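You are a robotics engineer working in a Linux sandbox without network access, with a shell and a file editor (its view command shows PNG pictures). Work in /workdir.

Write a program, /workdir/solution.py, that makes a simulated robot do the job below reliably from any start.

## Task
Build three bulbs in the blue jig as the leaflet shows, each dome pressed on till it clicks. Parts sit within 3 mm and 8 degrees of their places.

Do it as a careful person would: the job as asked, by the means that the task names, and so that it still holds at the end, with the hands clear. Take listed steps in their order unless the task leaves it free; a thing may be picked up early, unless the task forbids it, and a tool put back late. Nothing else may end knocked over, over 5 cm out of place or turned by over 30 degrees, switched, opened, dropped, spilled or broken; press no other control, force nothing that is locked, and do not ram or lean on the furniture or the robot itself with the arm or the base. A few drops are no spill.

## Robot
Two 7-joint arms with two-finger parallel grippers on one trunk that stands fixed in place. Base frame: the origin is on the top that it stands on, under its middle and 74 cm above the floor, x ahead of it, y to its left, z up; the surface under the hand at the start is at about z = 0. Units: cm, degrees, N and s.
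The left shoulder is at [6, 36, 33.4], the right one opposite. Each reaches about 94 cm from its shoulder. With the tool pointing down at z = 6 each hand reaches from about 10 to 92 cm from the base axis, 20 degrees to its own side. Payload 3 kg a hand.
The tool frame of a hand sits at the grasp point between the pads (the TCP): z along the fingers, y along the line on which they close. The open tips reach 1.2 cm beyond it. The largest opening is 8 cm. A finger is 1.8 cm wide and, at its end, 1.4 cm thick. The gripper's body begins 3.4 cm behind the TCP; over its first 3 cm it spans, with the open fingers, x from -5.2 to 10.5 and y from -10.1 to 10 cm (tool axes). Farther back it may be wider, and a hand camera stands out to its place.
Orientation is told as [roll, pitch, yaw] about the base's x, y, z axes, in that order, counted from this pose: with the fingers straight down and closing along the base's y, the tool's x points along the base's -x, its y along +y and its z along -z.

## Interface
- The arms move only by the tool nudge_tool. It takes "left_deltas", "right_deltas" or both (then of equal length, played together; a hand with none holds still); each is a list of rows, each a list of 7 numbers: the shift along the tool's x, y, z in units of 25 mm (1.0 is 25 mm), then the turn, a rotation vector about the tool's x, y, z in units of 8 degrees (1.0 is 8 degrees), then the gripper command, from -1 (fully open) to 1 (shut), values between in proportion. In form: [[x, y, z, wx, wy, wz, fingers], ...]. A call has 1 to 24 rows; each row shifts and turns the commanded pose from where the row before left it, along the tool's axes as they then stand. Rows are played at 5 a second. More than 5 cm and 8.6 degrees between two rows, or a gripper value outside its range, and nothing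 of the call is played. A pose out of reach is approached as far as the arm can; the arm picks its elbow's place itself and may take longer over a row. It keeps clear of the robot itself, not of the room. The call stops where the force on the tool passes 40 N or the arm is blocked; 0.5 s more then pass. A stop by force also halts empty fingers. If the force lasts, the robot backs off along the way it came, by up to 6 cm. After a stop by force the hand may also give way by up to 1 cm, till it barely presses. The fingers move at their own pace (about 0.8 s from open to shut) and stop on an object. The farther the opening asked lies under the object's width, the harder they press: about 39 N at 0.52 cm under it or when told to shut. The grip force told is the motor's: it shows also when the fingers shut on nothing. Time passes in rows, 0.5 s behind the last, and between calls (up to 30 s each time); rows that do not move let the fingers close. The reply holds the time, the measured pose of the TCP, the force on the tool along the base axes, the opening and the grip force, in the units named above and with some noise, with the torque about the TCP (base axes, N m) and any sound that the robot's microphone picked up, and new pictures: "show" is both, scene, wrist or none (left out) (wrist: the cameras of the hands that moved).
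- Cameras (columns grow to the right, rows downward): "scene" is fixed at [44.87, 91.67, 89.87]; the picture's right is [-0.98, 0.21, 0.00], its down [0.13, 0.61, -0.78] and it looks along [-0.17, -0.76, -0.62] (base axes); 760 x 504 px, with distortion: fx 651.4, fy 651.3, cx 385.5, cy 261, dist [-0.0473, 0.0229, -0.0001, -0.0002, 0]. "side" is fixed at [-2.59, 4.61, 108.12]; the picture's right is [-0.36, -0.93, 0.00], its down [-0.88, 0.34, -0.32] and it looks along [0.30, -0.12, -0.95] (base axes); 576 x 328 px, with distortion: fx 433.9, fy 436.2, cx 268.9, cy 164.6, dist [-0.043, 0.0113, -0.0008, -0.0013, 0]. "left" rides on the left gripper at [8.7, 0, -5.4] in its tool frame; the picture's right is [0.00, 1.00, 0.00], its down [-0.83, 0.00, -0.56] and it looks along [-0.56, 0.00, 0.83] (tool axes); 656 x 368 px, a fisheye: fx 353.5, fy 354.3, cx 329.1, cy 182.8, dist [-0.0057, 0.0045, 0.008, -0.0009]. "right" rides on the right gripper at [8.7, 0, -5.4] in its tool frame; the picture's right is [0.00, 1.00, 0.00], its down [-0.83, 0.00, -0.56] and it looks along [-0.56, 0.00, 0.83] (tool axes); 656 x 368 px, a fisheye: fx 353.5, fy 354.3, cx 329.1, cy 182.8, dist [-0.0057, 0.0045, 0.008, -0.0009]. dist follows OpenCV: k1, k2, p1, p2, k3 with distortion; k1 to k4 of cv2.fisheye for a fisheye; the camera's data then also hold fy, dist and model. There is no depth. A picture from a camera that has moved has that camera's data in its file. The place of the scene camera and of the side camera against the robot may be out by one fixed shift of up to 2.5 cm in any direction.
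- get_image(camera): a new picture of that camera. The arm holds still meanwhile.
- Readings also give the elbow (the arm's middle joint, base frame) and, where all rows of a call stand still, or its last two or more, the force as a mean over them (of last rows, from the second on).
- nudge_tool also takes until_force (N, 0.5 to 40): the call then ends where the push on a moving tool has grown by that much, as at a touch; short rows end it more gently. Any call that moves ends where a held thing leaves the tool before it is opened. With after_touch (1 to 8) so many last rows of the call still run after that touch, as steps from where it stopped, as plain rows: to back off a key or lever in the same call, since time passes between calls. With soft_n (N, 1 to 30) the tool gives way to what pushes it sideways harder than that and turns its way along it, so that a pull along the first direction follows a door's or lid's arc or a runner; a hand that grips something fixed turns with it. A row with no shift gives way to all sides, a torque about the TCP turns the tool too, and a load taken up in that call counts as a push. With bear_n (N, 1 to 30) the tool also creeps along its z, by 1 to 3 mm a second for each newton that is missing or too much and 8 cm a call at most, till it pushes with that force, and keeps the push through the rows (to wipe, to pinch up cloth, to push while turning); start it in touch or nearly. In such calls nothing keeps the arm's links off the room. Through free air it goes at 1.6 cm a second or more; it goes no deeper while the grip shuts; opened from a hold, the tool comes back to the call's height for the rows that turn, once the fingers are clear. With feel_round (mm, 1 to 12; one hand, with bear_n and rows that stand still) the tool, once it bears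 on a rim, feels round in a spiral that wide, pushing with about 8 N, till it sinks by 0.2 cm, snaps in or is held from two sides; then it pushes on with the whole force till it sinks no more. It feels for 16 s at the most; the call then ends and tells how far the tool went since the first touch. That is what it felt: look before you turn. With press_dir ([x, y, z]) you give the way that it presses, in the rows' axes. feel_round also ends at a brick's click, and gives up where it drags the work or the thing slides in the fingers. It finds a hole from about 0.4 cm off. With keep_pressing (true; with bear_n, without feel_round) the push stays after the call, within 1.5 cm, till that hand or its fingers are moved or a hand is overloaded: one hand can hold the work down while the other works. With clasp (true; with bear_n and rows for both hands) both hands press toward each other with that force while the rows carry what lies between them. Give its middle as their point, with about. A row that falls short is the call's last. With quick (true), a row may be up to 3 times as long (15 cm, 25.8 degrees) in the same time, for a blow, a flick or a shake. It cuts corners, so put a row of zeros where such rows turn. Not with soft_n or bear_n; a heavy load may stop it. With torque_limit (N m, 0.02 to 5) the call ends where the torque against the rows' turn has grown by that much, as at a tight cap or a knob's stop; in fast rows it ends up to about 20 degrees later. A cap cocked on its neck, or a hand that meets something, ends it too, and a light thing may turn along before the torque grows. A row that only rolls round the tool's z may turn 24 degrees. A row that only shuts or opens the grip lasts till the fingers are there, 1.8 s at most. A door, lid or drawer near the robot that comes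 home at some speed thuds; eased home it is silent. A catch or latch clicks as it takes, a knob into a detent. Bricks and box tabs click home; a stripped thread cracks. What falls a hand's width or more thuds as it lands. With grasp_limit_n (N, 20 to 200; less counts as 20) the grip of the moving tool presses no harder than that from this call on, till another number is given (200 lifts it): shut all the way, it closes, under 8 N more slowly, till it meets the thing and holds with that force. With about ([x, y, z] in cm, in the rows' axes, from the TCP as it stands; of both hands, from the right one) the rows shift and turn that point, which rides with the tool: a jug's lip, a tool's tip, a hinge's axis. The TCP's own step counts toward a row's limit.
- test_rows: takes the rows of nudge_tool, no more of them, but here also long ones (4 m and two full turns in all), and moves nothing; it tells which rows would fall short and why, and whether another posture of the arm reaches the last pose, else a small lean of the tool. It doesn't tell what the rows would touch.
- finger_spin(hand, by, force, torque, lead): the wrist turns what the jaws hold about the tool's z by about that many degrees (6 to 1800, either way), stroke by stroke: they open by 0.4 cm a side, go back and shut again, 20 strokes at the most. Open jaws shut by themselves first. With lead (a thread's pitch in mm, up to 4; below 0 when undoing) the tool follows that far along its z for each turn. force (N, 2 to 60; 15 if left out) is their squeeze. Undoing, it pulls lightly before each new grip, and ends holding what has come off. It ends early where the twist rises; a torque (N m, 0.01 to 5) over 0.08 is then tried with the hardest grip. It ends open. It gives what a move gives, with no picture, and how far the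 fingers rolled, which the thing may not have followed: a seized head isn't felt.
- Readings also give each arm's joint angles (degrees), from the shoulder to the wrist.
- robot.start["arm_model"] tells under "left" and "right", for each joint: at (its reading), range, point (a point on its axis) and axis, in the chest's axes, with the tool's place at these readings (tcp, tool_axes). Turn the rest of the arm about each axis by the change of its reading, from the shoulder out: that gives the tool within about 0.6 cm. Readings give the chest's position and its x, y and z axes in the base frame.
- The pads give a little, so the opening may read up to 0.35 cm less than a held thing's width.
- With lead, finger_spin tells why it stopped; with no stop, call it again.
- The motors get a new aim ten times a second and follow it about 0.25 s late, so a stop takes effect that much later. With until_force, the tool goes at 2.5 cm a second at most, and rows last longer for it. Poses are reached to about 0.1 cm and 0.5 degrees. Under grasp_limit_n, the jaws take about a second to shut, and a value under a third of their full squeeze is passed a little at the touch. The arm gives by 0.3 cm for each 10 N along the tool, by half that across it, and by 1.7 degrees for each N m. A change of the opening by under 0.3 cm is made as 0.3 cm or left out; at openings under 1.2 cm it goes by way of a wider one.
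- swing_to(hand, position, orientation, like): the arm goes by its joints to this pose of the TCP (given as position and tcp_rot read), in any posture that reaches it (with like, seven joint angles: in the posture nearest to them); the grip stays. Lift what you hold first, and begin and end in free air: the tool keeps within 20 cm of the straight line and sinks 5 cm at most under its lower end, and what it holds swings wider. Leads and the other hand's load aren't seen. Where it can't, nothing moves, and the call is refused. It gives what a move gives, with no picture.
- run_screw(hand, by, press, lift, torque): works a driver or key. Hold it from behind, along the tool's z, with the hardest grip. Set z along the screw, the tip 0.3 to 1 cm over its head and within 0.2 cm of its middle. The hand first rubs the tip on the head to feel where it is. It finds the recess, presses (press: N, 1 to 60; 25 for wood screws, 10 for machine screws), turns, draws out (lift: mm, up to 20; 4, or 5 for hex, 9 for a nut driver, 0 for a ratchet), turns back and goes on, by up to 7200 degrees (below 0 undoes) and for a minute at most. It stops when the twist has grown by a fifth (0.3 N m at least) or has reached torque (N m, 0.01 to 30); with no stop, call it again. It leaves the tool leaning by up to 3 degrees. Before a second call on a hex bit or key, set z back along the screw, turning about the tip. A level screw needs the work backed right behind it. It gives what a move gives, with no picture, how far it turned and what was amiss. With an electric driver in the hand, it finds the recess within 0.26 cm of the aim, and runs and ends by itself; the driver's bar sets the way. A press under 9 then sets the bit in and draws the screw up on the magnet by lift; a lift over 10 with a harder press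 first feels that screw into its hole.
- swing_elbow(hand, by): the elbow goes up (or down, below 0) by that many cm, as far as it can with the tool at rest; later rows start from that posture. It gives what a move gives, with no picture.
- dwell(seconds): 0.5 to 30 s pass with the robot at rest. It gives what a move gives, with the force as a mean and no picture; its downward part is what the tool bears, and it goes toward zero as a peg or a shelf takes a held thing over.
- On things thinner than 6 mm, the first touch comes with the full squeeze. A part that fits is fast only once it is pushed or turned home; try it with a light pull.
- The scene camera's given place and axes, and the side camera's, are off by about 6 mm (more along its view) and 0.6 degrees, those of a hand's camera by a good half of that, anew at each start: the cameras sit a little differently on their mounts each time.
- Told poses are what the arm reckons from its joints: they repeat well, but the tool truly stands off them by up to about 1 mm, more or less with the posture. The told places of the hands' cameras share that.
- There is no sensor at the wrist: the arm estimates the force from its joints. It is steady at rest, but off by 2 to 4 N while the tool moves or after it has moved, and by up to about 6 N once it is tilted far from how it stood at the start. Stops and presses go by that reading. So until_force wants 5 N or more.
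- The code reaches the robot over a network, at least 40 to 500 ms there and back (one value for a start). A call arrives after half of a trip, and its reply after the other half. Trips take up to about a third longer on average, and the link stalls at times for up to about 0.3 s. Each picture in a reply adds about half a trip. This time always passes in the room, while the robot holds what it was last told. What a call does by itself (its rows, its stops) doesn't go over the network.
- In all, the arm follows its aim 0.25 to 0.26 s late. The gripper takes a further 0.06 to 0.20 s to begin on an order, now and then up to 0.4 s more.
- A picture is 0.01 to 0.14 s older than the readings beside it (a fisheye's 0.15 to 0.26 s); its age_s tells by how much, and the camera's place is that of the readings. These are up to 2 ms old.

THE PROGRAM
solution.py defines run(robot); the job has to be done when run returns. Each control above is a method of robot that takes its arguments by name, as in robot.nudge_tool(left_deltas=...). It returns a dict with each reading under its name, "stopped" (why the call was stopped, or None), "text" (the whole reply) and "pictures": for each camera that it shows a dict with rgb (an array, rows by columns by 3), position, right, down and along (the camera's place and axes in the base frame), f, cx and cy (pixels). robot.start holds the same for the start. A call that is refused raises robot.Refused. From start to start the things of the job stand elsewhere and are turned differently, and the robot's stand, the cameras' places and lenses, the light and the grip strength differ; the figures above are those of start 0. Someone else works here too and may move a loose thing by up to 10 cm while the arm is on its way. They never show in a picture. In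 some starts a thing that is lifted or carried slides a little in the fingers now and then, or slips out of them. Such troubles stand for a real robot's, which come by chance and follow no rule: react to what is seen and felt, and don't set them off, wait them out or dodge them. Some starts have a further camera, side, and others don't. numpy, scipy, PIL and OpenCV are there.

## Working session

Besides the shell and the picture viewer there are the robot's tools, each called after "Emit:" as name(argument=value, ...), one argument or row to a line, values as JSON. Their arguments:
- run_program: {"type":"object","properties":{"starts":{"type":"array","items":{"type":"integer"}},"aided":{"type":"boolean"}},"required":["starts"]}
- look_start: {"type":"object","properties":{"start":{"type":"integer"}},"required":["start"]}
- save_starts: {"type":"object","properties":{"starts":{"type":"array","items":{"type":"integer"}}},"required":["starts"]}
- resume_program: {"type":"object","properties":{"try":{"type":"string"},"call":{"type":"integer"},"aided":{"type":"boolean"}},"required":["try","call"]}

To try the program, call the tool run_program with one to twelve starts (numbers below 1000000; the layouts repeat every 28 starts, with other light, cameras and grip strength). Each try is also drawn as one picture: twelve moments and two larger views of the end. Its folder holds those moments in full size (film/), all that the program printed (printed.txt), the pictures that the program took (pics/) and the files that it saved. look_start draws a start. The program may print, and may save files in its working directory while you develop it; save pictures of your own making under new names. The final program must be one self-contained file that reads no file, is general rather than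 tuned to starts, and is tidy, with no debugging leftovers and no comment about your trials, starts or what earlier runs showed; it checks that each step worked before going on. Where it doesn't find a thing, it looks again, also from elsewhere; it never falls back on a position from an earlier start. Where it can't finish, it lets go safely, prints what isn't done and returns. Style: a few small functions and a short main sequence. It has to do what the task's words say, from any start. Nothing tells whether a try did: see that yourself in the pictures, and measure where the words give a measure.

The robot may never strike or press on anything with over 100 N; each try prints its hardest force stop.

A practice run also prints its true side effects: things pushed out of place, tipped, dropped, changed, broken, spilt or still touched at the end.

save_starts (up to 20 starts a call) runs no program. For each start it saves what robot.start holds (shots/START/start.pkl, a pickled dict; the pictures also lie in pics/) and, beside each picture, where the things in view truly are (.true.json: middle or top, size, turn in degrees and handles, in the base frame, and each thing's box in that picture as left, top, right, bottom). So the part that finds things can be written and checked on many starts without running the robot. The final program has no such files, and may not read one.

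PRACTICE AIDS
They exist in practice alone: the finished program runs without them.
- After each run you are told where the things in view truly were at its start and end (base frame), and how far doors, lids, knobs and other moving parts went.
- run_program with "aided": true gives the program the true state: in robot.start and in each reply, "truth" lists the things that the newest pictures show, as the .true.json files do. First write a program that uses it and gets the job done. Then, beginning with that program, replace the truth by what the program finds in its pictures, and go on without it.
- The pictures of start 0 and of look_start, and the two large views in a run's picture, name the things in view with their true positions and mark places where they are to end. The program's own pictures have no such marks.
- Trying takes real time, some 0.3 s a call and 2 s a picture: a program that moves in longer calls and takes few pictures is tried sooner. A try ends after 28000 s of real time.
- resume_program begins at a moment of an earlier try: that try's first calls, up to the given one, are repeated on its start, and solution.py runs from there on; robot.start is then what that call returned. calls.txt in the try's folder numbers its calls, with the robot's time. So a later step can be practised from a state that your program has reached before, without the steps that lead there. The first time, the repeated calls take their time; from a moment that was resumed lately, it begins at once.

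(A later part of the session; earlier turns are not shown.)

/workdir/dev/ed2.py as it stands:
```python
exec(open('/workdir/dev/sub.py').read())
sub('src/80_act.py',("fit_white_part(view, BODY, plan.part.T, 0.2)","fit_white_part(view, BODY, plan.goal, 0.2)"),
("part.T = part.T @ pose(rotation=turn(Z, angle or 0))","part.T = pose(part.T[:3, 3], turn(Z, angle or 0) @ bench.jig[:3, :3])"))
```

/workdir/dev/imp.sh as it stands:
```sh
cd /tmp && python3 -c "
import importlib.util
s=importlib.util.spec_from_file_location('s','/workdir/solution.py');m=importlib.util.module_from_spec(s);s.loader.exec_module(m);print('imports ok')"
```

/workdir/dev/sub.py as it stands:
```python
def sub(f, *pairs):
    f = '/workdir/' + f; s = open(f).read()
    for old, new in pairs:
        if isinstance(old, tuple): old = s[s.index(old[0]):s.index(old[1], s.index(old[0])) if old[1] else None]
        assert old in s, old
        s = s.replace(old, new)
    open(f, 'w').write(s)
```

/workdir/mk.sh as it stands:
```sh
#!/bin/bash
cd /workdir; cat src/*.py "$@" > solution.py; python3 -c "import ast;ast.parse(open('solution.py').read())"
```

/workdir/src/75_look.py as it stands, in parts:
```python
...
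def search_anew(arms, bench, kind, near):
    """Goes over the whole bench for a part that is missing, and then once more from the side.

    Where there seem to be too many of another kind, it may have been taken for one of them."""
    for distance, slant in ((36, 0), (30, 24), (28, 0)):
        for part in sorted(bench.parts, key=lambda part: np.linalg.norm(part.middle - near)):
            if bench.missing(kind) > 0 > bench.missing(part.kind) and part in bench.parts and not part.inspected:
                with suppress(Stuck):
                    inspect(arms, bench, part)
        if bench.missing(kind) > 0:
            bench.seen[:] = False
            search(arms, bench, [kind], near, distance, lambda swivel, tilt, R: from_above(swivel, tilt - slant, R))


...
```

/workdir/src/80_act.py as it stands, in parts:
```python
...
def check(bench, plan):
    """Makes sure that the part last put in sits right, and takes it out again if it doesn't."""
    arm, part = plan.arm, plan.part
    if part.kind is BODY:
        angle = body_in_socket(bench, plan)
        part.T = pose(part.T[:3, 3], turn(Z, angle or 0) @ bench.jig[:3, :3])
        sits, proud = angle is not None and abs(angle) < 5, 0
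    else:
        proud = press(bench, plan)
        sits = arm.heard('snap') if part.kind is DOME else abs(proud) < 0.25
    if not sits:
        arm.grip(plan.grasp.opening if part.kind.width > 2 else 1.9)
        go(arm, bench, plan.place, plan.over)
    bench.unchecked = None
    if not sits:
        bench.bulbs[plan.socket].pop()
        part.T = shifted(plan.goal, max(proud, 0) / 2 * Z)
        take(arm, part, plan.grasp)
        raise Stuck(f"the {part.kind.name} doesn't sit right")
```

```bash
cd /workdir && cat src/40_arm.py
```

```text
# ---------------------------------------------------------------- moving an arm

LOOSE_HEIGHT = 7.4      # no loose part stands higher
TRAVEL_MARGIN = 1.5
PARKED = np.array([-80, -10, 0, 105, 0, 65, 0.0])       # folded away, high and to the arm's own side


class Stuck(Exception):
    """A step can't be done as it was planned."""


class Impasse(Exception):
    """The job can't go on."""


class Refusal(Stuck):
    """The robot has refused a call, and nothing has moved."""


def hide_fingers(view, tool, opening):
    for section in ([(-0.25, 1.4), (1.6, 1.4), (-0.25, -1.0), (1.9, -0.5)],
                    [(0, -0.5), (1.8, -0.3), (2.9, -2.0), (2.9, -3.4), (0.6, -3.4)]):
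        corners = np.array([(x, opening / 2 + y, z) for y, z in section for x in (-1.15, 1.15)])
        for side in (1, -1):
            view.hide(apply(tool, corners * [1, side, 1]))


class Arm:
    def __init__(self, robot, reading, name):
        self.robot, self.reading, self.name = robot, reading, name
        self.chain = Chain(reading['arm_model'][name], self.told('chest position'))
        self.base = self.chain.shoulder * [1, 1, 0]
        self.side = np.sign(self.base[1])
        self.keep_out = [drum(pose(self.base * [1, side, 1] - back * X), 10.45, (-5, height))   # for the hands
                         for side in (1, -1) for back, height in ((0, 18), (2.5, 14))]
        self.camera = inv(self.tool) @ View(reading['pictures'][name]).told
        self.mount = np.eye(4)              # how the camera really sits against its told place
        self.calibrated = False
        self.sent, self.opening = self.tool, 8.0        # what was last commanded
        self.held = None                    # the part between the fingers, its pose in the tool's frame
        self.other = None
        self.sounds = []
        self.trail = []                     # postures that the arm has come by
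        self.failed = []                    # postures that it didn't get to
        self.refused = []                   # pairs of postures between which it wouldn't swing
        self.chance = np.random.default_rng(0)

    def told(self, key):
        return np.array(self.reading[key], float)

    @property
    def tool(self):
        angles = self.told(self.name + '_tcp_rot')
        return pose(self.told(self.name + '_position'), Rotation.from_euler('xyz', angles, True).as_matrix() @ DOWN)

    @property
    def joints(self):
        return self.told(self.name + '_joint angles')

    @property
    def width(self):
        return float(self.reading[self.name + '_width'])

    @property
    def holds(self):
        return self.held is not None and self.width > 0.5

    def heard(self, sound):
        return any(sound in heard for heard in self.sounds)

    def call(self, control, **arguments):
        try:
            reply = getattr(self.robot, control)(**arguments)
        except self.robot.Refused as refusal:
            raise Refusal(f'{control} was refused: {refusal}') from None
        self.reading.update(reply)
        self.sounds += [str(reply['heard'])] if reply.get('heard') else []
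        return reply

    def nudge(self, steps, **options):
        grip = float(np.clip(1 - self.opening / 4, -1, 1))
        rows = [[float(v) for v in np.r_[step[:3] / 2.5, step[3:] / 8]] + [grip] for step in steps]
        return self.call('nudge_tool', **{self.name + '_deltas': rows}, **options)

    def move(self, T, stride=1.5, within=0.25, **options):
        """Goes to T in a straight line. With until_force, it tells whether it has touched something."""
        distance, angle = gap(self.sent, T)
        n = int(np.clip(np.ceil(max(distance / stride, angle / 5)), 1, 24))
        way = [between(self.sent, T, i / n) for i in range(n + 1)]
        steps = [inv(a) @ b for a, b in zip(way, way[1:])]
        reply = self.nudge([np.r_[step[:3, 3], rotvec(step[:3, :3])] for step in steps], **options)
        touched = bool(reply['stopped']) and 'until_force' in options
        short = reply['stopped'] or any('out of reach' in key for key in reply) or gap(self.tool, T)[0] > 1.2
        self.sent = self.tool if short else T
        if self.held and not self.holds:
            raise Stuck(f'the {self.held.kind.name} has slipped out of the fingers')
        if not touched and (reply['stopped'] or gap(self.sent, T)[0] > within):
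            raise Stuck(f"the {self.name} hand didn't get to its place")
        return touched

    def grip(self, opening, force=25):
        self.opening = opening
        if self.nudge([np.zeros(6)], grasp_limit_n=force)['stopped']:
            self.sent = self.tool

    def look(self):
        self.call('dwell', seconds=0.5)
        view = View(self.call('get_image', camera=self.name)['pictures'][self.name])
        view.T = view.told @ self.mount
        return view

    def hide_robot(self, view):
        hide_fingers(view, self.tool, self.width)
        view.hide_balls(np.vstack([self.chain.balls(self.joints)[0, :15], self.other.balls(self.other.joints)]))
        for base in (self.base, self.other.base):
            view.hide(base + np.vstack([circle(7, 0), circle(5.5, 14), grid([-14, -2], [-9.5, 9.5], [0, 2])]))
        view.hide(np.vstack([circle(5, 0), circle(5, 5)]))
        view.hide(grid([-12, 7.6], [-3, 3], [8, 11]))

    @property
    def load(self):
        return carried(self.held.T, self.held.kind.balls) if self.held else np.zeros((0, 4))

    def balls(self, q):
        hand = carried(self.chain.tool(q)[0], PALM[PALM[:, 3] > 1])
        return np.vstack([self.chain.balls(q)[0], hand, balls_of(self.chain.tool(q)[:, :3, 3], 5)])

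    def leeway(self, q, hand, solids, other):
        """The room that each posture has to spare against the robot, and with its links against the solids."""
        links = self.chain.balls(q)
        fore = np.concatenate([links[:, LINK_BALLS[:, 0] >= 4], carried(self.chain.tool(q), hand)], 1)
        bulky = fore[:, fore[0, :, 3] > 1]
        return np.min([clearance(links[:, 7:], solids) - 2, lowest(links[:, 7:]) - 1, clearance(fore, self.keep_out),
                       apart(bulky, links[:, LINK_BALLS[:, 0] <= 1]) - 3,
                       apart(np.concatenate([links[:, 5:13], bulky], 1), self.other.balls(other)[None]) - 4.5], 0)

    def posture(self, poses, hand, solids, least=0):
        """The easiest posture at the first of the poses from which the tool can pass through all, and its cost."""
        q = self.chain.postures(poses[-1], 6)
        cost = np.abs(q[:, [2, 4]]).sum(1) / 150 + np.abs(q - self.joints).max(1) / 200
        for failed in self.failed:
            cost += 6 * (np.abs(q - failed)[:, :6].max(1) < 30)
        order = np.argsort(cost + np.maximum(14 - self.chain.slack(q), 0) / 4)
        for batch in filter(len, (order[:6], order[6:60:2])):
            at, slack, leeway = q[batch], 99.0, 99.0
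            for T in poses[::-1]:
                at, there = self.chain.follow(at, T)
                slack = np.minimum(slack, self.chain.slack(at) * there)
                leeway = np.minimum(leeway, self.leeway(at, hand, solids, PARKED))
            total = cost[batch] + np.maximum(14 - slack, 0) / 4 + np.maximum(2 - leeway, 0)
            total[(slack < 2.5) | (leeway < least)] = np.inf
            if np.isfinite(total.min()):
                return at[total.argmin()], total.min()
        return None, np.inf

    def room(self, q, solids, ends, extra):
        """The room to spare in each posture on the way.

        Away from the ends, the hand keeps above all loose parts and up to extra farther from all things."""
        tools, hand = self.chain.tool(q), hand_balls(self.width)
        balls = carried(tools, np.vstack([hand, self.load]))
        away = cdist(tools[:, :2, 3], ends[:, :2]).min(1) - 7
        gaps = np.minimum(clearance(balls, solids), lowest(balls) - LOOSE_HEIGHT * (away > 0))
        return np.minimum(gaps - TRAVEL_MARGIN - np.clip(away / 6, 0, extra),
                          self.leeway(q, hand, solids, self.other.joints) + 0.7)

    def can_swing(self, a, b, *setting):
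        """Whether the tool keeps near enough to the straight line from a to b, and the way is clear.

        The way may be as tight as its ends; from a very tight end, it has to lead straight into the free."""
        if any(np.abs(np.r_[a, b] - pair).max() < 10 for pair in self.refused):
            return False
        q = np.linspace(a, b, int(np.abs(b - a).max() / 1.5) + 3)
        way = self.chain.tool(q)[:, :3, 3]
        chord = np.linspace(way[0], way[-1], 30)
        if cdist(way, chord).min(1).max() > 16 or way[:, 2].min() < min(way[0, 2], way[-1, 2]) - 3.5:
            return False
        room = self.room(q, *setting)
        gained = np.minimum(np.maximum.accumulate(room), np.maximum.accumulate(room[::-1])[::-1])
        return (room + 0.1 > np.maximum(min(room[0], room[-1], 0), np.minimum(gained, -0.8))).all()

    def waypoints(self, ends):
        """Postures by way of which the arm might get from the one end to the other."""
        tools = self.chain.tool(ends)
        raised = [self.chain.follow(ends, pose(shift) @ tools, lever, 6)[0] for shift, lever in (
            (4 * Z, 25), (9 * Z, 25), (9 * Z, 2), (17 * Z, 10), (30 * Z, 5), ([10, 0, 10], 10), ([-10, 0, 10], 10),
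            ([8, 20 * self.side, 14], 5), ([5, -20 * self.side, 14], 5))]
        hubs = [[q1, -25, 0, 125, 0, 80, q7] for q1 in range(-90, 91, 45) for q7 in (-100, 20)]
        middles = ends.mean(0) + grid([0], [-25, 0], [0], [-25, -50], [0], [0, 30], [0])
        return self.chain.limited(np.vstack([*raised, hubs, middles, *self.trail[-10:]]))

    def short_way(self, ends, setting):
        """The shortest chain of clear swings by the waypoints, or None."""
        nodes = self.waypoints(ends)
        nodes = np.vstack([ends, nodes[self.room(nodes, *setting) > -0.1]])
        places = self.chain.tool(nodes)[:, :3, 3]
        cost, clear = 1 + cdist(nodes, nodes, 'chebyshev') / 90 + cdist(places, places) / 25, set()
        for _ in range(300):
            before = dijkstra(cost, indices=1, return_predecessors=True)[1]
            path = [0]
            while path[-1] not in (1, -9999):
                path.append(before[path[-1]])
            if path[-1] != 1:
                break
            for i, j in set(zip(path, path[1:])) - clear:
                if not self.can_swing(nodes[i], nodes[j], *setting):
                    cost[i, j] = cost[j, i] = 0
                    break
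                clear.add((i, j))
            else:
                return list(nodes[path[1:]])
        return None

    def grow(self, tree, target, setting):
        """Carries the nearest of the tree's ways on toward the target while it is clear. Whether it gets there."""
        way = tree[cdist([way[-1] for way in tree], [target]).argmin()]
        q = np.linspace(way[-1], target, int(np.abs(target - way[-1]).max() / 1.5) + 3)
        room = np.minimum(self.room(q, *setting), 0)
        steps = np.cumprod(room + 0.03 > np.maximum.accumulate(room)).sum()
        if steps > 2:
            tree.append(way + list(q[steps - 1:0:-12][::-1]))
        return steps == len(q)

    def winding_way(self, ends, setting):
        """A chain of clear swings, or None: from each end, ways grow at random till two of them meet."""
        trees = [[[end]] for end in ends]
        for i in range(400):
            near, far = trees[i % 2], trees[1 - i % 2]
            target = near[self.chance.integers(len(near))][-1] + self.chance.normal(0, 40, 7)
            self.grow(near, self.chain.limited(target), setting)
            if self.grow(far, near[-1][-1], setting):
                return self.straightened(trees[0][-1] + trees[1][-1][::-1], setting)
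        return None

    def straightened(self, way, setting):
        for i in range(len(way) - 1, 0, -1):
            if self.can_swing(way[0], way[i], *setting):
                rest = self.straightened(way[i:], setting) if way[i + 1:] else []
                return None if rest is None else [way[i]] + rest
        return None

    def route(self, goal, solids):
        """Postures that lead to the goal by clear swings."""
        ends = np.array([self.joints, goal])
        for extra in (3, 0):
            setting = solids, self.chain.tool(ends)[:, :3, 3], extra
            way = self.short_way(ends, setting) or min(
                filter(None, (self.winding_way(ends, setting) for _ in range(3))), key=len, default=None)
            if way:
                return way
        self.failed.append(goal)
        raise Stuck('there is no clear way')

    def swing(self, q, T, depth=0):
        """A swing that is refused is made in two halves, as the robot won't turn its wrist over at once with a load."""
        angles = Rotation.from_matrix(T[:3, :3] @ DOWN).as_euler('xyz', True)
        start = self.joints
        try:
            reply = self.call('swing_to', hand=self.name, position=T[:3, 3].tolist(), orientation=angles.tolist(),
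                              like=q.tolist())
        except Refusal:
            middle = (q + start) / 2
            if depth > 4 or np.abs(q - middle).max() < 6:
                raise
            self.swing(middle, self.chain.tool(middle)[0], depth + 1)
            return self.swing(q, T, depth + 1)
        self.trail.append(start)
        arrived = not reply['stopped'] and gap(self.tool, T)[0] < 0.5
        self.sent = T if arrived else self.tool
        if not arrived or self.held and not self.holds:
            raise Stuck(f"the {self.name} arm was stopped on its way")

    def travel(self, q, solids, T=None):
        """Swings to the posture q, which has the tool at T.

        Where a swing is refused or ends in another posture than planned, it finds a new way from there."""
        for _ in range(8):
            *way, _ = self.route(q, solids)
            try:
                for posture in way:
                    self.swing(posture, self.chain.tool(posture)[0])
                    if np.abs(self.joints - posture).max() > 7:
                        break
                else:
                    posture = q
                    return self.swing(q, self.chain.tool(q)[0] if T is None else T)
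            except Refusal:
                if np.abs(self.joints - q).max() < 15:
                    break
            self.refused.append(np.r_[self.joints, posture])
        self.failed.append(q)
        raise Stuck(f'the {self.name} arm finds no way')

    @property
    def parked(self):
        return bool(np.abs(self.joints - PARKED).max() < 10)

    def park(self, solids):
        if not self.parked:
            self.travel(PARKED, solids)

    def viewpoint(self, point, distance, solids, dislike):
        """The handiest posture and tool pose from which the camera looks at the point, and their cost."""
        outward = yaw_of(point - self.base)
        level_lean = np.degrees(np.arcsin(-self.camera[0, 2]))
        options = []
        for swivel, tilt, bearing in grid(range(-150, 181, 30), [0, 12, 24, 34], range(0, 360, 60)):
            if tilt or not bearing:
                R = turn(turn(Z, outward + swivel + bearing) @ Y, tilt) @ pointing(outward + swivel, level_lean)
                options.append((dislike(swivel, tilt, R), pose(point - R @ apply(self.camera, distance * Z), R)))
        best, hand = (8.0, None, None), hand_balls(self.width)
        for extra, T in sorted(options, key=lambda option: option[0]):
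            if extra > best[0] - 0.7:
                break
            if clearance(carried(T, hand), solids + [level(LOOSE_HEIGHT)]) > TRAVEL_MARGIN + 0.3:
                q, cost = self.posture([T], hand, solids)
                if cost + extra < best[0] and self.sees(q, T, point):
                    best = cost + extra, q, T
        return best

    def sees(self, q, T, point):
        """Whether no part of the robot stands in the line of sight."""
        sight = balls_of(np.linspace(apply(T, self.camera[:3, 3]), point, 12)[1:], 1.0)[None]
        others = np.vstack([self.chain.balls(q)[0, :13], self.other.balls(PARKED)])
        bases = [drum(pose(arm.base), 6.5, (0, 15)) for arm in (self, self.other)]
        return min(apart(sight, others[None])[0], clearance(sight, bases + MAST)[0]) > 0
```

```bash
cd /workdir && cat dev/t_drop.py; python3 dev/t_drop.py 2>&1 | cut -c1-220 | tail -30
```

```text
"""every slip-out: kind, height, and how the thing came to rest"""
import pickle,glob,sys,numpy as np
from collections import Counter
n=0; C=Counter()
for run in sorted(glob.glob('/workdir/runs/0[2-9]*')):
    if run[14:17] in ('027','020','025') or (len(sys.argv)>1 and run[14:17] not in sys.argv[1:]): continue
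    try: f=open(run+'/calls.pkl','rb')
    except Exception: continue
    calls=[]
    while True:
        try: calls.append(pickle.load(f))
        except Exception: break
    n+=1
    def th(r):
        t=r.get('truth'); return (t['things'] if isinstance(t,dict) else t) or []
    for i,(c,a,r) in enumerate(calls):
        if 'left the' in str(r.get('stopped')):
            arm=a.get('hand') or ('left' if 'left_deltas' in a else 'right'); p=np.array(r[arm+'_position'])
            before={t['name']+str(np.round(t['centre'])) for k in range(0,i) for t in th(calls[k][2])}
            new=[]
            for k in range(i+1,min(i+60,len(calls))):
                for t in th(calls[k][2]):
                    key=t['name']+str(np.round(t['centre']))
                    if key not in before and not new and np.linalg.norm(np.array(t['centre'])-p)<45 and t['name'][:4] in('bulb','diod','opal'): new.append((t['name'][5:],t['centre'],t.get('tilt')))
            print(run[14:],i,c[:5],'z%.0f'%p[2],p[:2].round(),new)
print(n,'runs')
021_start109 184 nudge z11 [ 29. -21.] [('body', [29.1, -21.9, 8.3], 2)]
021_start109 359 swing z20 [29. 14.] [(' plate', [28.1, 12.1, 1.3], 0)]
022_start113 219 nudge z10 [27. 22.] [('body', [30.4, 26.0, 2.0], 73)]
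022_start128 183 nudge z10 [ 12. -13.] [('body', [12.0, -13.2, 7.7], 1)]
024_start138 313 nudge z10 [ 25. -35.] [(' plate', [24.7, -35.3, 9.3], 0)]
026_start170 220 swing z16 [39. 19.] [('driver', [38.6, 18.6, 1.5], 0)]
026_start172 149 nudge z10 [16. -9.] [('body', [17.0, -3.7, 2.4], 66)]
026_start172 219 swing z10 [ 44. -51.] [('body', [49.6, -44.5, 2.0], 72)]
026_start173 149 nudge z10 [33. 26.] [('body', [30.2, 30.3, 2.0], 72)]
026_start173 151 nudge z11 [33. 26.] [('body', [26.2, -17.4, 11.7], 7)]
029_start184 185 swing z16 [ 16. -12.] [('body', [17.9, -7.6, 2.0], 72)]
029_start188 220 nudge z10 [26. 23.] [('body', [26.8, 23.0, 3.4], 180)]
031_start213 179 nudge z13 [ 29. -22.] [('body', [29.4, -21.8, 6.5], 1)]
77 runs
```

```bash
cd /workdir && python3 - <<'EOF'
exec(open('/workdir/dev/sub.py').read())
sub('src/80_act.py',("abs(angle) < 5, 0","abs(angle) < 4, 0"))
sub('src/75_look.py',("Goes over the whole bench for a part that is missing, and then once more from the side.","Goes over the whole bench for a part that is missing: from above, from the side and from nearer by."))
EOF
head -24 src/10_geom.py; awk 'length>120' src/*.py
```

```text
from contextlib import suppress
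from copy import copy
from itertools import islice, product

import cv2
import numpy as np
from scipy import ndimage
from scipy.optimize import least_squares
from scipy.sparse.csgraph import dijkstra
from scipy.spatial.distance import cdist
from scipy.spatial.transform import Rotation

# ---------------------------------------------------------------- geometry (cm, degrees)

X, Y, Z = np.eye(3)
DOWN = np.diag([-1.0, 1.0, -1.0])


def unit(v):
    return v / np.maximum(np.linalg.norm(v, axis=-1, keepdims=True), 1e-12)


def turn(axis, angle):
    """Rotation matrix (or a stack of them) about a unit axis."""
```

```bash
cd /workdir && cat > /tmp/head.txt <<'EOF'
"""Builds three bulbs in the blue jig: bodies, drivers, diode plates, and domes that are pressed on till they click.

The hands' cameras find the jig and the parts. Each part is looked at closely, picked up, measured between the
fingers, lowered into its socket by feel, and checked. One that can't be taken as it stands is first set down
elsewhere. After a step that fails, the hands are freed, the bench is looked over again and a new plan is made.
"""
EOF
cat /tmp/head.txt src/10_geom.py > /tmp/g.py && mv /tmp/g.py src/10_geom.py && ./mk.sh dev/log.py && bash dev/imp.sh && cat dev/odd.py | head -30 && (time timeout 550 python3 dev/t_plan.py 56 57 58 59 60 61 62 63 64 65 66 67 68 | sed -E 's/ (bo|dr|pl|do)[LR][0-9]+(\/18)?//g' > /tmp/p1.txt) 2>&1 | grep real & cd /workdir; sleep 3; timeout 550 python3 dev/t_plan.py 69 70 71 72 73 74 75 76 77 78 79 81 82 83 | sed -E 's/ (bo|dr|pl|do)[LR][0-9]+(\/18)?//g' > /tmp/p2.txt; wait; cat /tmp/p1.txt /tmp/p2.txt | cut -c1-200
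```

```text
imports ok
"""Only the picks where something unusual happened. usage: odd.py RUN"""
import subprocess, sys, re
out = subprocess.run(['python3', '/workdir/dev/brief.py', *sys.argv[1:]], capture_output=True, text=True).stdout
head = ''
for l in out.splitlines():
    if l.startswith('=='): head = l[3:]; shifts = 0; continue
    shifts += ' sN ' in l
    rel = [abs(int(x)) for m in re.findall(r'REL\[([^\]]*)\]', l) for x in m.split()[:2] if x != 'nan']
    odd = '<' in l or 'drag' in l or 'recover' in l or len(re.findall('REL', l)) > 1 or max(rel, default=0) > 16 or 'THUD' in l or 'NOTE' in l or 'plan' in l or '?' in l or re.search(r' m0\.[0-4]', l) or re.search(r' t-?[4-9]( |$)', l[l.find('!'):][:14] if '!' in l else '') or 'Error' in l
    if odd and not l.startswith('end'): print(head[-3:], l[:230])
    if l.startswith('end'): print(head[-3:], l.split()[1], 'shifts', shifts)
real	2m38.446s
0 -13.0 dr[8 7]>[30 13]R13/32 7s
1 -23.0 pl[19 -33]>[14 -11]L11/25 11s
2 7.0 bo[13 25]>[14 13]R9/32 do[39 -4]>[38 -17]L4 do[21 -9]>[18 -15]L4 pl[2 -24]>[46 -37]L14/32 18s
3 -3.0 dr[42 8]>[44 1]R4 8s
4 -13.0 dr[33 -5]>[36 11]L6 dr[16 4]>[12 15]R8 9s
5 -18.0 dr[31 -4]>[37 10]L4 dr[19 22]>[19 14]R13/18 pl[5 -23]>[35 6]L17/32 17s
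6 -43.0 dr[35 -47]>[46 -69]R13 dr[35 -35]>[40 -13]L11 9s
7 7.0 dr[37 10]>[16 -13]L5 bo[15 25]>[14 13]R9/25 dr[43 48]>[44 27]L4 do[23 -38]>[18 -15]L9/25 15s
8 -43.0 pl[22 -44]>[32 -81]R16/18 dr[17 -51]>[16 -87]R18/18 dr[13 -27]>[22 -15]L21/40 pl[7 -53]>[28 -83]R14/40 20s
9 -13.0 dr[26 35]>[34 11]R10/18 7s
10 -13.0 pl[16 -44]>[46 -55]R19/50 6s
11 -53.0 dr[16 -44]>[24 -77]R14/55 dr[38 -10]>[46 -7]R17/60 12s
12 -13.0 bo[19 -11]>[12 -13]L5 dr[23 -16]>[17 15]L18/90 dr[9 8]>[38 11]R7/18 dr[18 15]>[34 11]R12/60 pl[11 -48]>[34 11]R17/50 17s
13 -38.0 do[20 -43]>[40 2]R14/18 dr[45 -13]>[12 -12]L10 bo[41 -17]>[23 -12]L21/73 bo[28 -12]>[28 -4]L14/25 20s
14 2.0 pl[12 2]>[37 8]R11/18 12s
15 -38.0 dr[21 -31]>[18 -14]L10/18 bo[5 -22]>[40 2]L13/25 8s
16 -43.0 dr[17 -32]>[38 -5]L17/55 dr[53 -11]>[46 -3]R11 13s
17 -13.0 bo[34 33]>[34 11]R9/73 7s
18 -58.0 dr[30 -53]>[35 -80]R11 dr[29 -48]>[29 -88]R12 dr[22 -32]>[15 -14]L15/40 13s
19 -43.0 dr[44 -37]>[44 -1]R10 9s
20 -23.0 pl[18 -29]>[44 19]L9/25 6s
21 14.0 dr[10 47]>[40 56]L21/60 dr[9 55]>[46 60]L13/40 10s
22 -13.0 dr[23 1]>[40 9]L5 6s
23 -3.0 dr[22 3]>[18 17]R7 dr[32 13]>[42 3]R14/60 do[44 -10]>[46 -39]R4 bo[37 -9]>[42 17]R8/25 pl[19 -38]>[46 -53]R16/50 13s
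25 -13.0 dr[13 -8]>[12 -11]L6 7s
26 -5.0 dr[18 29]>[24 19]R8/25 dr[26 36]>[24 19]R11/25 9s
27 -23.0 dr[38 3]>[27 12]R24/90 dr[28 11]>[28 11]R16/60 15s
```

Emit:
run_program(
  starts=[194,195,197,198,199,200,202,203,204,205,206,207],
  aided=true,
)

```text
start 194: the program ran to its end; ended at 892 s after 464 calls; force stops 0; side effects: none; picture: runs/032_start194/film.png
truly, at the start (base frame, cm): bulb body middle [25.2, 14.7, 4.0], turned -139.0 degrees; bulb driver middle [25.4, 36.5, 2.1], turned 29.0 degrees; diode plate middle [11.9, -21.7, 0.7], turned -49.0 degrees; bulb body middle [45.6, 35.5, 3.4], turned 104.0 degrees; bulb driver middle [31.2, 24.8, 2.1], turned -107.0 degrees; diode plate middle [48.0, -36.4, 0.7], turned 168.0 degrees; bulb body middle [14.9, 6.4, 3.4], turned -133.0 degrees; bulb driver middle [18.0, 29.1, 1.5], turned -149.0 degrees; diode plate middle [24.7, -35.2, 0.7], turned -79.0 degrees; opal dome middle [19.1, -10.4, 2.1], turned 85.0 degrees; opal dome middle [36.4, -1.7, 2.1], turned 129.0 degrees; opal dome middle [37.8, -16.6, 2.1], turned 58.0 degrees; leaflet middle [54.1, -8.2, 13.3], turned -92.0 degrees; scrap tray middle [32.2, 56.0, 1.5], turned -90.0 degrees
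truly, at the end (base frame, cm): bulb body middle [29.2, -3.0, 4.6], turned -89.0 degrees; bulb driver middle [29.2, -11.8, 5.5], turned -90.0 degrees; diode plate middle [29.2, -11.8, 7.8], turned -19.0 degrees; bulb body middle [29.2, -11.8, 4.6], turned 90.0 degrees; bulb driver middle [29.2, 5.8, 5.5], turned -91.0 degrees; diode plate middle [29.1, 5.8, 7.8], turned -130.0 degrees; bulb body middle [29.2, 5.8, 4.6], turned -91.0 degrees; bulb driver middle [29.2, -3.0, 5.5], turned -89.0 degrees; diode plate middle [29.2, -3.0, 7.8], turned 14.0 degrees; opal dome middle [29.2, -11.8, 9.4], turned 24.0 degrees; opal dome middle [29.2, 5.8, 9.4], turned 159.0 degrees; opal dome middle [29.2, -3.0, 9.4], turned 89.0 degrees

start 195: the program ran to its end; ended at 916 s after 532 calls; force stops 0; side effects: none; picture: runs/032_start195/film.png
truly, at the start (base frame, cm): bulb body middle [42.7, 6.7, 3.4], turned 121.0 degrees; bulb driver middle [37.7, 3.4, 0.5], turned 94.0 degrees; diode plate middle [23.3, -44.1, 0.7], turned -134.0 degrees; bulb body middle [32.2, 23.3, 3.4], turned 148.0 degrees; bulb driver middle [15.1, 8.3, 1.5], turned 34.0 degrees; diode plate middle [35.7, -41.6, 0.7], turned 179.0 degrees; bulb body middle [28.7, -3.0, 4.0], turned 111.0 degrees; bulb driver middle [43.2, -12.8, 1.5], turned -143.0 degrees; diode plate middle [27.6, -64.0, 0.7], turned 73.0 degrees; opal dome middle [17.2, -22.8, 2.1], turned -26.0 degrees; opal dome middle [39.8, -26.7, 2.1], turned -23.0 degrees; opal dome middle [50.8, -51.3, 2.1], turned 17.0 degrees; leaflet middle [59.6, -20.2, 13.3], turned -89.0 degrees
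truly, at the end (base frame, cm): bulb body middle [29.2, -23.0, 4.6], turned 90.0 degrees; bulb driver middle [29.3, -31.8, 5.5], turned -92.0 degrees; diode plate middle [29.2, -31.8, 7.8], turned -141.0 degrees; bulb body middle [29.2, -31.8, 4.6], turned 88.0 degrees; diode plate middle [29.2, -14.2, 7.8], turned -116.0 degrees; bulb body middle [29.2, -14.2, 4.6], turned 91.0 degrees; diode plate middle [29.2, -23.0, 7.8], turned 134.0 degrees; opal dome middle [29.2, -23.0, 9.4], turned -56.0 degrees; opal dome middle [29.2, -14.2, 9.4], turned 38.0 degrees; opal dome middle [29.2, -31.8, 9.4], turned 135.0 degrees

start 197: the program ran to its end; ended at 997 s after 588 calls; force stops 0; side effects: none; picture: runs/032_start197/film.png
truly, at the start (base frame, cm): bulb body middle [18.4, 4.2, 3.4], turned -85.0 degrees; bulb driver middle [46.6, -21.0, 1.5], turned 167.0 degrees; diode plate middle [40.2, -25.3, 0.7], turned -142.0 degrees; bulb body middle [42.6, 3.5, 3.4], turned -177.0 degrees; bulb driver middle [9.1, 14.7, 1.5], turned -56.0 degrees; diode plate middle [20.0, -54.0, 0.7], turned -141.0 degrees; bulb body middle [26.6, 21.5, 3.4], turned 66.0 degrees; bulb driver middle [28.0, 6.6, 2.1], turned 98.0 degrees; diode plate middle [19.1, -32.5, 0.7], turned -147.0 degrees; opal dome middle [15.4, -23.4, 2.1], turned 173.0 degrees; opal dome middle [41.5, -41.4, 2.1], turned -128.0 degrees; opal dome middle [30.9, -41.4, 2.1], turned 59.0 degrees; leaflet middle [60.1, -16.6, 13.3], turned -86.0 degrees; scrap tray middle [32.2, 36.0, 1.5], turned -90.0 degrees
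truly, at the end (base frame, cm): bulb body middle [29.2, -23.0, 4.6], turned -91.0 degrees; bulb driver middle [29.2, -22.9, 5.5], turned -91.0 degrees; diode plate middle [46.1, 13.2, 0.7], turned -110.0 degrees; bulb body middle [29.2, -14.2, 4.6], turned 90.0 degrees; bulb driver middle [28.9, -32.2, 6.0], turned -86.0 degrees; diode plate middle [20.0, -54.0, 0.7], turned -141.0 degrees; bulb body middle [29.2, -31.8, 4.6], turned -90.0 degrees; bulb driver middle [29.2, -14.2, 5.5], turned -91.0 degrees; diode plate middle [14.2, -10.8, 0.7], turned 153.0 degrees; opal dome middle [15.4, -23.4, 2.1], turned 173.0 degrees; opal dome middle [41.5, -41.4, 2.1], turned -128.0 degrees; opal dome middle [46.3, -69.0, 2.1], turned 56.0 degrees
Not finished, as no driver can be brought into the jig: socket 1 lacks its plate, dome; socket 2 lacks its plate, dome; socket 3 lacks its driver, plate, dome.

start 198: the program ran to its end; ended at 852 s after 473 calls; force stops 0; side effects: none; picture: runs/032_start198/film.png
truly, at the start (base frame, cm): bulb body middle [50.8, 42.7, 3.4], turned -103.0 degrees; bulb driver middle [32.4, 30.1, 2.1], turned 158.0 degrees; diode plate middle [43.4, 5.6, 0.7], turned 179.0 degrees; bulb body middle [50.4, 30.8, 3.4], turned -31.0 degrees; bulb driver middle [42.1, 38.6, 1.5], turned 39.0 degrees; diode plate middle [12.4, 1.2, 0.7], turned 20.0 degrees; bulb body middle [13.4, 24.8, 3.4], turned 113.0 degrees; bulb driver middle [41.7, 53.8, 1.5], turned 53.0 degrees; diode plate middle [2.4, -23.8, 0.7], turned 141.0 degrees; opal dome middle [38.9, -4.0, 2.1], turned -25.0 degrees; opal dome middle [21.4, -9.4, 2.1], turned 52.0 degrees; opal dome middle [28.6, -26.1, 2.1], turned -102.0 degrees;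 scrap tray middle [32.2, 66.0, 1.5], turned -90.0 degrees; leaflet middle [59.9, 2.4, 13.3], turned -93.0 degrees; frosted lens middle [29.2, 93.0, 11.2], turned -90.0 degrees
truly, at the end (base frame, cm): bulb body middle [29.2, 7.0, 4.6], turned -90.0 degrees; bulb driver middle [29.2, 15.8, 5.5], turned -93.0 degrees; diode plate middle [29.2, 7.0, 7.8], turned -161.0 degrees; bulb body middle [29.2, -1.8, 4.6], turned -88.0 degrees; diode plate middle [29.2, 15.9, 7.8], turned -103.0 degrees; bulb body middle [29.2, 15.8, 4.6], turned 88.0 degrees; diode plate middle [29.2, -1.8, 7.8], turned -134.0 degrees; opal dome middle [29.2, 7.0, 9.4], turned 5.0 degrees; opal dome middle [29.2, -1.8, 9.4], turned 84.0 degrees; opal dome middle [29.2, 15.8, 9.4], turned -41.0 degrees

start 199: the program ran to its end; ended at 655 s after 414 calls; force stops 0; side effects: none; picture: runs/032_start199/film.png
truly, at the start (base frame, cm): bulb body middle [28.5, 25.9, 4.0], turned 14.0 degrees; bulb driver middle [26.9, 40.4, 1.5], turned 130.0 degrees; diode plate middle [23.2, 3.9, 0.7], turned -101.0 degrees; bulb body middle [12.9, 0.5, 3.4], turned 83.0 degrees; bulb driver middle [41.3, 7.8, 1.5], turned 111.0 degrees; diode plate middle [14.8, -10.5, 0.7], turned -103.0 degrees; bulb body middle [46.4, 23.8, 3.4], turned -1.0 degrees; bulb driver middle [40.5, 33.7, 1.5], turned -28.0 degrees; diode plate middle [44.9, -17.3, 0.7], turned 164.0 degrees; opal dome middle [27.0, -22.8, 2.1], turned 172.0 degrees; opal dome middle [23.9, -49.5, 2.1], turned -53.0 degrees; opal dome middle [17.4, -23.4, 2.1], turned 172.0 degrees; leaflet middle [62.2, -12.6, 13.3], turned -90.0 degrees; scrap tray middle [32.2, 56.0, 1.5], turned -90.0 degrees
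truly, at the end (base frame, cm): bulb body middle [29.2, 5.8, 4.6], turned 90.0 degrees; bulb driver middle [29.2, -11.8, 5.5], turned -90.0 degrees; diode plate middle [29.2, 5.8, 7.8], turned 141.0 degrees; bulb body middle [29.2, -11.8, 4.6], turned 90.0 degrees; bulb driver middle [29.2, 5.8, 5.5], turned -89.0 degrees; diode plate middle [29.2, -11.8, 7.8], turned -102.0 degrees; bulb body middle [29.2, -3.0, 4.6], turned -90.0 degrees; bulb driver middle [29.2, -3.0, 5.5], turned -90.0 degrees; diode plate middle [29.1, -3.0, 7.8], turned 165.0 degrees; opal dome middle [29.2, -11.8, 9.4], turned 142.0 degrees; opal dome middle [29.2, 5.8, 9.4], turned 8.0 degrees; opal dome middle [29.2, -3.0, 9.4], turned -157.0 degrees

start 200: the program ran to its end; ended at 951 s after 485 calls; force stops 0; side effects: none; picture: runs/032_start200/film.png
truly, at the start (base frame, cm): bulb body middle [39.4, -4.5, 3.4], turned 85.0 degrees; bulb driver middle [28.4, 24.3, 2.1], turned 84.0 degrees; diode plate middle [21.1, -38.9, 0.7], turned 30.0 degrees; bulb body middle [22.6, 9.9, 4.0], turned -180.0 degrees; bulb driver middle [16.3, 4.3, 1.5], turned 129.0 degrees; diode plate middle [39.2, -58.5, 0.7], turned 56.0 degrees; bulb body middle [16.0, -9.3, 3.4], turned -91.0 degrees; bulb driver middle [33.1, -5.1, 1.5], turned 110.0 degrees; diode plate middle [30.6, -46.3, 0.7], turned -91.0 degrees; opal dome middle [40.2, -22.1, 2.1], turned -43.0 degrees; opal dome middle [6.9, -16.5, 2.1], turned -79.0 degrees; opal dome middle [39.9, -37.2, 2.1], turned -161.0 degrees; leaflet middle [56.1, -0.2, 13.3], turned -90.0 degrees
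truly, at the end (base frame, cm): bulb body middle [29.2, -21.8, 4.6], turned 89.0 degrees; bulb driver middle [29.2, -13.0, 5.5], turned -90.0 degrees; diode plate middle [29.2, -4.2, 7.8], turned -59.0 degrees; bulb body middle [29.2, -13.0, 4.6], turned 90.0 degrees; diode plate middle [29.2, -13.0, 7.8], turned 116.0 degrees; bulb body middle [29.2, -4.2, 4.6], turned -89.0 degrees; bulb driver middle [29.2, -21.8, 5.5], turned -90.0 degrees; diode plate middle [29.2, -21.8, 7.8], turned -61.0 degrees; opal dome middle [29.2, -13.0, 9.4], turned -74.0 degrees; opal dome middle [29.2, -4.2, 9.4], turned -49.0 degrees; opal dome middle [29.2, -21.8, 9.4], turned -71.0 degrees

start 202: the program ran to its end; ended at 837 s after 498 calls; force stops 0; side effects: none; picture: runs/032_start202/film.png
truly, at the start (base frame, cm): bulb body middle [34.7, -24.6, 4.0], turned -144.0 degrees; bulb driver middle [21.9, -15.8, 2.1], turned 125.0 degrees; diode plate middle [17.1, -82.9, 0.7], turned -119.0 degrees; bulb body middle [12.7, -22.3, 3.4], turned 27.0 degrees; bulb driver middle [35.3, -46.5, 1.5], turned 53.0 degrees; diode plate middle [28.2, -76.5, 0.7], turned -6.0 degrees; bulb body middle [42.5, -41.5, 3.4], turned 72.0 degrees; bulb driver middle [34.8, -35.3, 1.5], turned 122.0 degrees; diode plate middle [35.6, -61.5, 0.7], turned -163.0 degrees; opal dome middle [17.7, -67.1, 2.1], turned -142.0 degrees; opal dome middle [45.7, -82.4, 2.1], turned 3.0 degrees; opal dome middle [33.5, -90.7, 2.1], turned 75.0 degrees; leaflet middle [61.1, -30.9, 13.3], turned -92.0 degrees; scrap tray middle [32.2, 16.0, 1.5], turned -90.0 degrees
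truly, at the end (base frame, cm): bulb body middle [29.2, -43.0, 4.6], turned 90.0 degrees; bulb driver middle [29.2, -43.0, 5.5], turned -90.0 degrees; diode plate middle [29.2, -51.7, 7.8], turned -89.0 degrees; bulb body middle [29.2, -51.8, 4.6], turned -90.0 degrees; bulb driver middle [29.3, -51.8, 5.5], turned -90.0 degrees; bulb body middle [29.2, -34.2, 4.6], turned 90.0 degrees; bulb driver middle [29.2, -34.2, 5.5], turned -90.0 degrees; diode plate middle [29.2, -43.0, 7.8], turned -163.0 degrees; opal dome middle [29.2, -43.0, 9.4], turned -112.0 degrees; opal dome middle [29.2, -51.8, 9.4], turned -27.0 degrees; opal dome middle [29.2, -34.2, 9.4], turned 105.0 degrees

start 203: the program ran to its end; ended at 855 s after 468 calls; force stops 0; side effects: none; picture: runs/032_start203/film.png
truly, at the start (base frame, cm): bulb body middle [23.7, 14.7, 3.4], turned -107.0 degrees; bulb driver middle [42.9, 47.9, 1.5], turned -132.0 degrees; diode plate middle [35.4, -14.5, 0.7], turned 128.0 degrees; bulb body middle [36.6, 17.9, 3.4], turned 59.0 degrees; bulb driver middle [37.3, 9.4, 1.5], turned 29.0 degrees; diode plate middle [24.5, -25.4, 0.7], turned 106.0 degrees; bulb body middle [14.7, 25.2, 3.4], turned -92.0 degrees; bulb driver middle [45.2, 35.9, 1.5], turned 89.0 degrees; diode plate middle [12.3, 1.4, 0.7], turned 116.0 degrees; opal dome middle [22.7, -37.8, 2.1], turned -84.0 degrees; opal dome middle [42.9, -33.1, 2.1], turned -142.0 degrees; opal dome middle [37.8, -1.5, 2.1], turned -107.0 degrees; leaflet middle [58.2, -3.2, 13.3], turned -100.0 degrees
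truly, at the end (base frame, cm): bulb body middle [29.2, 7.0, 4.6], turned -90.0 degrees; bulb driver middle [29.2, 15.8, 5.5], turned -91.0 degrees; diode plate middle [29.2, -1.7, 7.8], turned 125.0 degrees; bulb body middle [29.2, 15.8, 4.6], turned 89.0 degrees; bulb driver middle [29.2, -1.8, 5.5], turned -90.0 degrees; diode plate middle [29.2, 15.8, 7.8], turned 135.0 degrees; bulb body middle [29.2, -1.8, 4.6], turned -91.0 degrees; bulb driver middle [29.2, 7.0, 5.5], turned -89.0 degrees; diode plate middle [29.1, 7.0, 7.8], turned -3.0 degrees; opal dome middle [29.2, -1.8, 9.4], turned -23.0 degrees; opal dome middle [29.2, 15.8, 9.4], turned -53.0 degrees; opal dome middle [29.2, 7.0, 9.4], turned 165.0 degrees

start 204: the program ran to its end; ended at 908 s after 545 calls; force stops 1, the hardest at 40 N; side effects: none; picture: runs/032_start204/film.png
truly, at the start (base frame, cm): bulb body middle [11.4, -6.8, 3.4], turned -177.0 degrees; bulb driver middle [40.7, -5.0, 1.5], turned -128.0 degrees; diode plate middle [21.5, -44.2, 0.7], turned 109.0 degrees; bulb body middle [42.8, -42.1, 3.4], turned 116.0 degrees; bulb driver middle [16.5, -51.2, 1.5], turned -131.0 degrees; diode plate middle [7.0, -69.2, 0.7], turned -125.0 degrees; bulb body middle [44.3, -21.6, 3.4], turned -138.0 degrees; bulb driver middle [13.3, -27.1, 1.5], turned -2.0 degrees; diode plate middle [7.2, -52.9, 0.7], turned -146.0 degrees; opal dome middle [38.6, -31.0, 2.1], turned -112.0 degrees; opal dome middle [40.7, -68.9, 2.1], turned -124.0 degrees; opal dome middle [50.8, -73.6, 2.1], turned 20.0 degrees
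truly, at the end (base frame, cm): bulb body middle [29.2, -43.0, 4.6], turned 91.0 degrees; diode plate middle [29.2, -43.0, 7.8], turned -128.0 degrees; bulb body middle [29.2, -34.2, 4.6], turned 89.0 degrees; bulb driver middle [29.2, -34.2, 5.5], turned -91.0 degrees; diode plate middle [29.2, -34.1, 7.8], turned -37.0 degrees; bulb body middle [29.2, -51.8, 4.6], turned -90.0 degrees; bulb driver middle [29.2, -43.0, 5.5], turned -89.0 degrees; diode plate middle [29.2, -51.9, 7.8], turned 4.0 degrees; opal dome middle [29.2, -43.0, 9.4], turned -111.0 degrees; opal dome middle [29.2, -51.8, 9.4], turned -153.0 degrees; opal dome middle [29.2, -34.2, 9.4], turned 140.0 degrees

start 205: the program ran to its end; ended at 775 s after 467 calls; force stops 0; side effects: none; picture: runs/032_start205/film.png
truly, at the start (base frame, cm): bulb body middle [44.8, 7.6, 3.4], turned -104.0 degrees; bulb driver middle [35.0, 30.8, 1.5], turned 151.0 degrees; diode plate middle [41.4, -22.7, 0.7], turned -106.0 degrees; bulb body middle [40.0, -7.8, 3.4], turned -98.0 degrees; bulb driver middle [32.1, 25.5, 2.1], turned -4.0 degrees; diode plate middle [26.3, -35.4, 0.7], turned -1.0 degrees; bulb body middle [15.3, 4.9, 3.4], turned 31.0 degrees; bulb driver middle [25.8, 35.0, 1.5], turned 11.0 degrees; diode plate middle [36.0, -63.6, 0.7], turned -83.0 degrees; opal dome middle [14.2, -9.3, 2.1], turned -154.0 degrees; opal dome middle [9.6, -20.4, 2.1], turned 157.0 degrees; opal dome middle [41.6, -40.6, 2.1], turned 143.0 degrees; leaflet middle [60.9, -7.6, 13.3], turned -90.0 degrees
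truly, at the end (base frame, cm): bulb body middle [29.2, -21.8, 4.6], turned -90.0 degrees; bulb driver middle [29.2, -12.9, 5.5], turned -90.0 degrees; diode plate middle [29.3, -13.0, 7.8], turned -136.0 degrees; bulb body middle [29.2, -13.0, 4.6], turned -90.0 degrees; bulb driver middle [29.2, -4.2, 5.5], turned -89.0 degrees; diode plate middle [29.2, -4.2, 7.8], turned 60.0 degrees; bulb body middle [29.2, -4.2, 4.6], turned 91.0 degrees; bulb driver middle [29.2, -21.8, 5.5], turned -90.0 degrees; diode plate middle [29.3, -21.8, 7.8], turned 5.0 degrees; opal dome middle [29.2, -21.8, 9.4], turned -124.0 degrees; opal dome middle [29.2, -13.0, 9.4], turned -143.0 degrees; opal dome middle [29.2, -4.2, 9.4], turned -156.0 degrees

start 206: the program ran to its end; ended at 690 s after 451 calls; force stops 0; side effects: none; picture: runs/032_start206/film.png
truly, at the start (base frame, cm): bulb body middle [17.5, -10.2, 3.4], turned 3.0 degrees; bulb driver middle [43.6, 5.7, 1.5], turned 56.0 degrees; diode plate middle [22.8, -19.0, 0.7], turned -47.0 degrees; bulb body middle [27.0, 21.1, 4.0], turned -87.0 degrees; bulb driver middle [32.7, 21.7, 2.1], turned -117.0 degrees; diode plate middle [12.4, -18.3, 0.7], turned 171.0 degrees; bulb body middle [49.6, 16.2, 3.4], turned 165.0 degrees; bulb driver middle [17.9, -4.0, 1.5], turned 155.0 degrees; diode plate middle [16.4, -43.7, 0.7], turned 109.0 degrees; opal dome middle [3.7, -20.5, 2.1], turned 165.0 degrees; opal dome middle [39.5, -26.5, 2.1], turned -164.0 degrees; opal dome middle [45.0, -42.0, 2.1], turned 44.0 degrees; leaflet middle [58.9, -13.2, 13.3], turned -90.0 degrees
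truly, at the end (base frame, cm): bulb body middle [29.2, -13.0, 4.6], turned 88.0 degrees; bulb driver middle [29.2, -13.0, 5.5], turned -92.0 degrees; diode plate middle [29.2, -13.1, 7.8], turned -77.0 degrees; bulb body middle [29.2, -4.2, 4.6], turned -91.0 degrees; bulb driver middle [29.2, -21.8, 5.5], turned -91.0 degrees; diode plate middle [29.2, -4.2, 7.8], turned -160.0 degrees; bulb body middle [29.2, -21.8, 4.6], turned -91.0 degrees; diode plate middle [29.2, -21.8, 7.8], turned -124.0 degrees; opal dome middle [29.2, -4.2, 9.4], turned -136.0 degrees; opal dome middle [29.2, -13.0, 9.4], turned -165.0 degrees; opal dome middle [29.2, -21.8, 9.4], turned 135.0 degrees

start 207: the program ran to its end; ended at 754 s after 473 calls; force stops 0; side effects: none; picture: runs/032_start207/film.png
truly, at the start (base frame, cm): bulb body middle [42.4, -28.9, 3.4], turned 176.0 degrees; bulb driver middle [38.3, -10.4, 0.5], turned 118.0 degrees; diode plate middle [8.6, -55.8, 0.7], turned 151.0 degrees; bulb body middle [28.4, -19.6, 4.0], turned -176.0 degrees; bulb driver middle [15.7, -44.1, 1.5], turned 50.0 degrees; diode plate middle [17.2, -52.2, 0.7], turned 16.0 degrees; bulb body middle [35.4, -58.2, 3.4], turned 27.0 degrees; bulb driver middle [16.9, -6.5, 1.5], turned 153.0 degrees; diode plate middle [37.7, -94.6, 0.7], turned -118.0 degrees; opal dome middle [42.2, -41.7, 2.1], turned -140.0 degrees; opal dome middle [18.1, -63.8, 2.1], turned -7.0 degrees; opal dome middle [7.9, -86.1, 2.1], turned 38.0 degrees; scrap tray middle [32.2, 6.0, 1.5], turned -90.0 degrees; leaflet middle [60.1, 33.0, 13.3], turned -90.0 degrees
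truly, at the end (base frame, cm): bulb body middle [29.2, -44.2, 4.6], turned 91.0 degrees; diode plate middle [29.2, -52.9, 7.8], turned -89.0 degrees; bulb body middle [29.2, -53.0, 4.6], turned 89.0 degrees; bulb driver middle [29.2, -61.8, 5.5], turned -90.0 degrees; diode plate middle [29.2, -61.8, 7.8], turned 106.0 degrees; bulb body middle [29.2, -61.8, 4.6], turned 91.0 degrees; diode plate middle [29.1, -44.3, 7.8], turned -88.0 degrees; opal dome middle [29.2, -44.2, 9.4], turned -170.0 degrees; opal dome middle [29.2, -61.8, 9.4], turned -37.0 degrees; opal dome middle [29.2, -53.0, 9.4], turned 37.0 degrees
```

```bash
cd /workdir; python3 dev/odd.py 032 | cut -c1-220
```

```text
194 189 r driver (12,13) s1 c1.6 m0.91 REL[-18 -0 10] !z8.14 p-0.06
194 215 r driver (26,37) sN c13.0 RRR NO <there is no clear way> recover search
194 334 r plate (48,-36) s0 c1.2 <the fingers have missed the plate> recover search <the plate is gone> recover search
194 892.0s shifts 3
195 109 l body (43,7) s1 c0.9 m0.81 REL[4 5 -1] !1.15 t6 <the body doesn't sit right> recover put_aside m0.83 !-0.01 search t5
195 233 r driver (15,8) s0 c4.4 m0.88 REL[-25 5 16] !z8.17 p-0.03
195 317 r plate (36,-42) s2 c7.6 <the fingers have missed the plate> recover search <the plate is gone> recover search
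195 337 r plate (23,-44) s0 c8.8 RR !18.55 LEFT THE recover search
195 915.8s shifts 2
197 90 l body (18,4) s0 c3.7 m0.83 REL[-8 -1 1] !1.17 t4 <the body doesn't sit right> recover put_aside m0.83 !-0.04 search t3
197 131 l body (43,3) s0 c0.7 m0.90 REL[2 3 -10] !1.15 t0 t4
197 179 r body (27,21) s2 c5.4 REFIT-NO <the body isn't where it was> recover search <the body is gone> recover search
197 348 r driver (9,15) s2 c8.7 m0.89 REL[-25 1 24] !5.20 m0.88 REL[-25 -1 26] !5.23 !9.53 LEFT THE <the driver has slipped out of the fingers> recover search search search !z18.91 BLOCKED search
197 996.9s shifts 4
198 852.0s shifts 4
199 654.9s shifts 1
200 85 r driver (16,4) sN c7.9 m0.98 !-0.03 <the body is gone> recover search t88
200 950.8s shifts 3
202 837.0s shifts 2
203 854.6s shifts 4
204 132 l driver (13,-27) sN c21.2 RRRR <the left arm finds no way> recover search
204 250 r driver (20,-77) s1 c6.3 R m0.86 REL[-8 -1 -1] !4.79 m0.87 REL[-6 2 6] !z8.14 p-0.06
204 907.5s shifts 4
205 89 r body (15,5) s0 c1.5 m0.88 REL[0 -9 3] !2.78 m0.87 REL[0 -6 2] !2.74 m0.86 REL[-4 1 11] !1.13 t1 t77
205 343 l dome (14,-9) s0 c1.8 !z2.57 <something is in the way to the dome> recover search <the dome is gone> recover search
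205 775.0s shifts 2
206 88 r body (27,21) s0 c1.8 m0.88 REL[3 5 -7] !1.12 t-1 <the body is gone> recover search
206 689.6s shifts 2
207 85 r body (35,-58) s2 c4.2 m0.86 REL[9 -7 -7] !1.08 t0 t-4
207 110 r body (42,-29) s0 c5.5 RR m0.89 REL[-8 -9 5] !1.13 t0 t5
207 753.8s shifts 2
```

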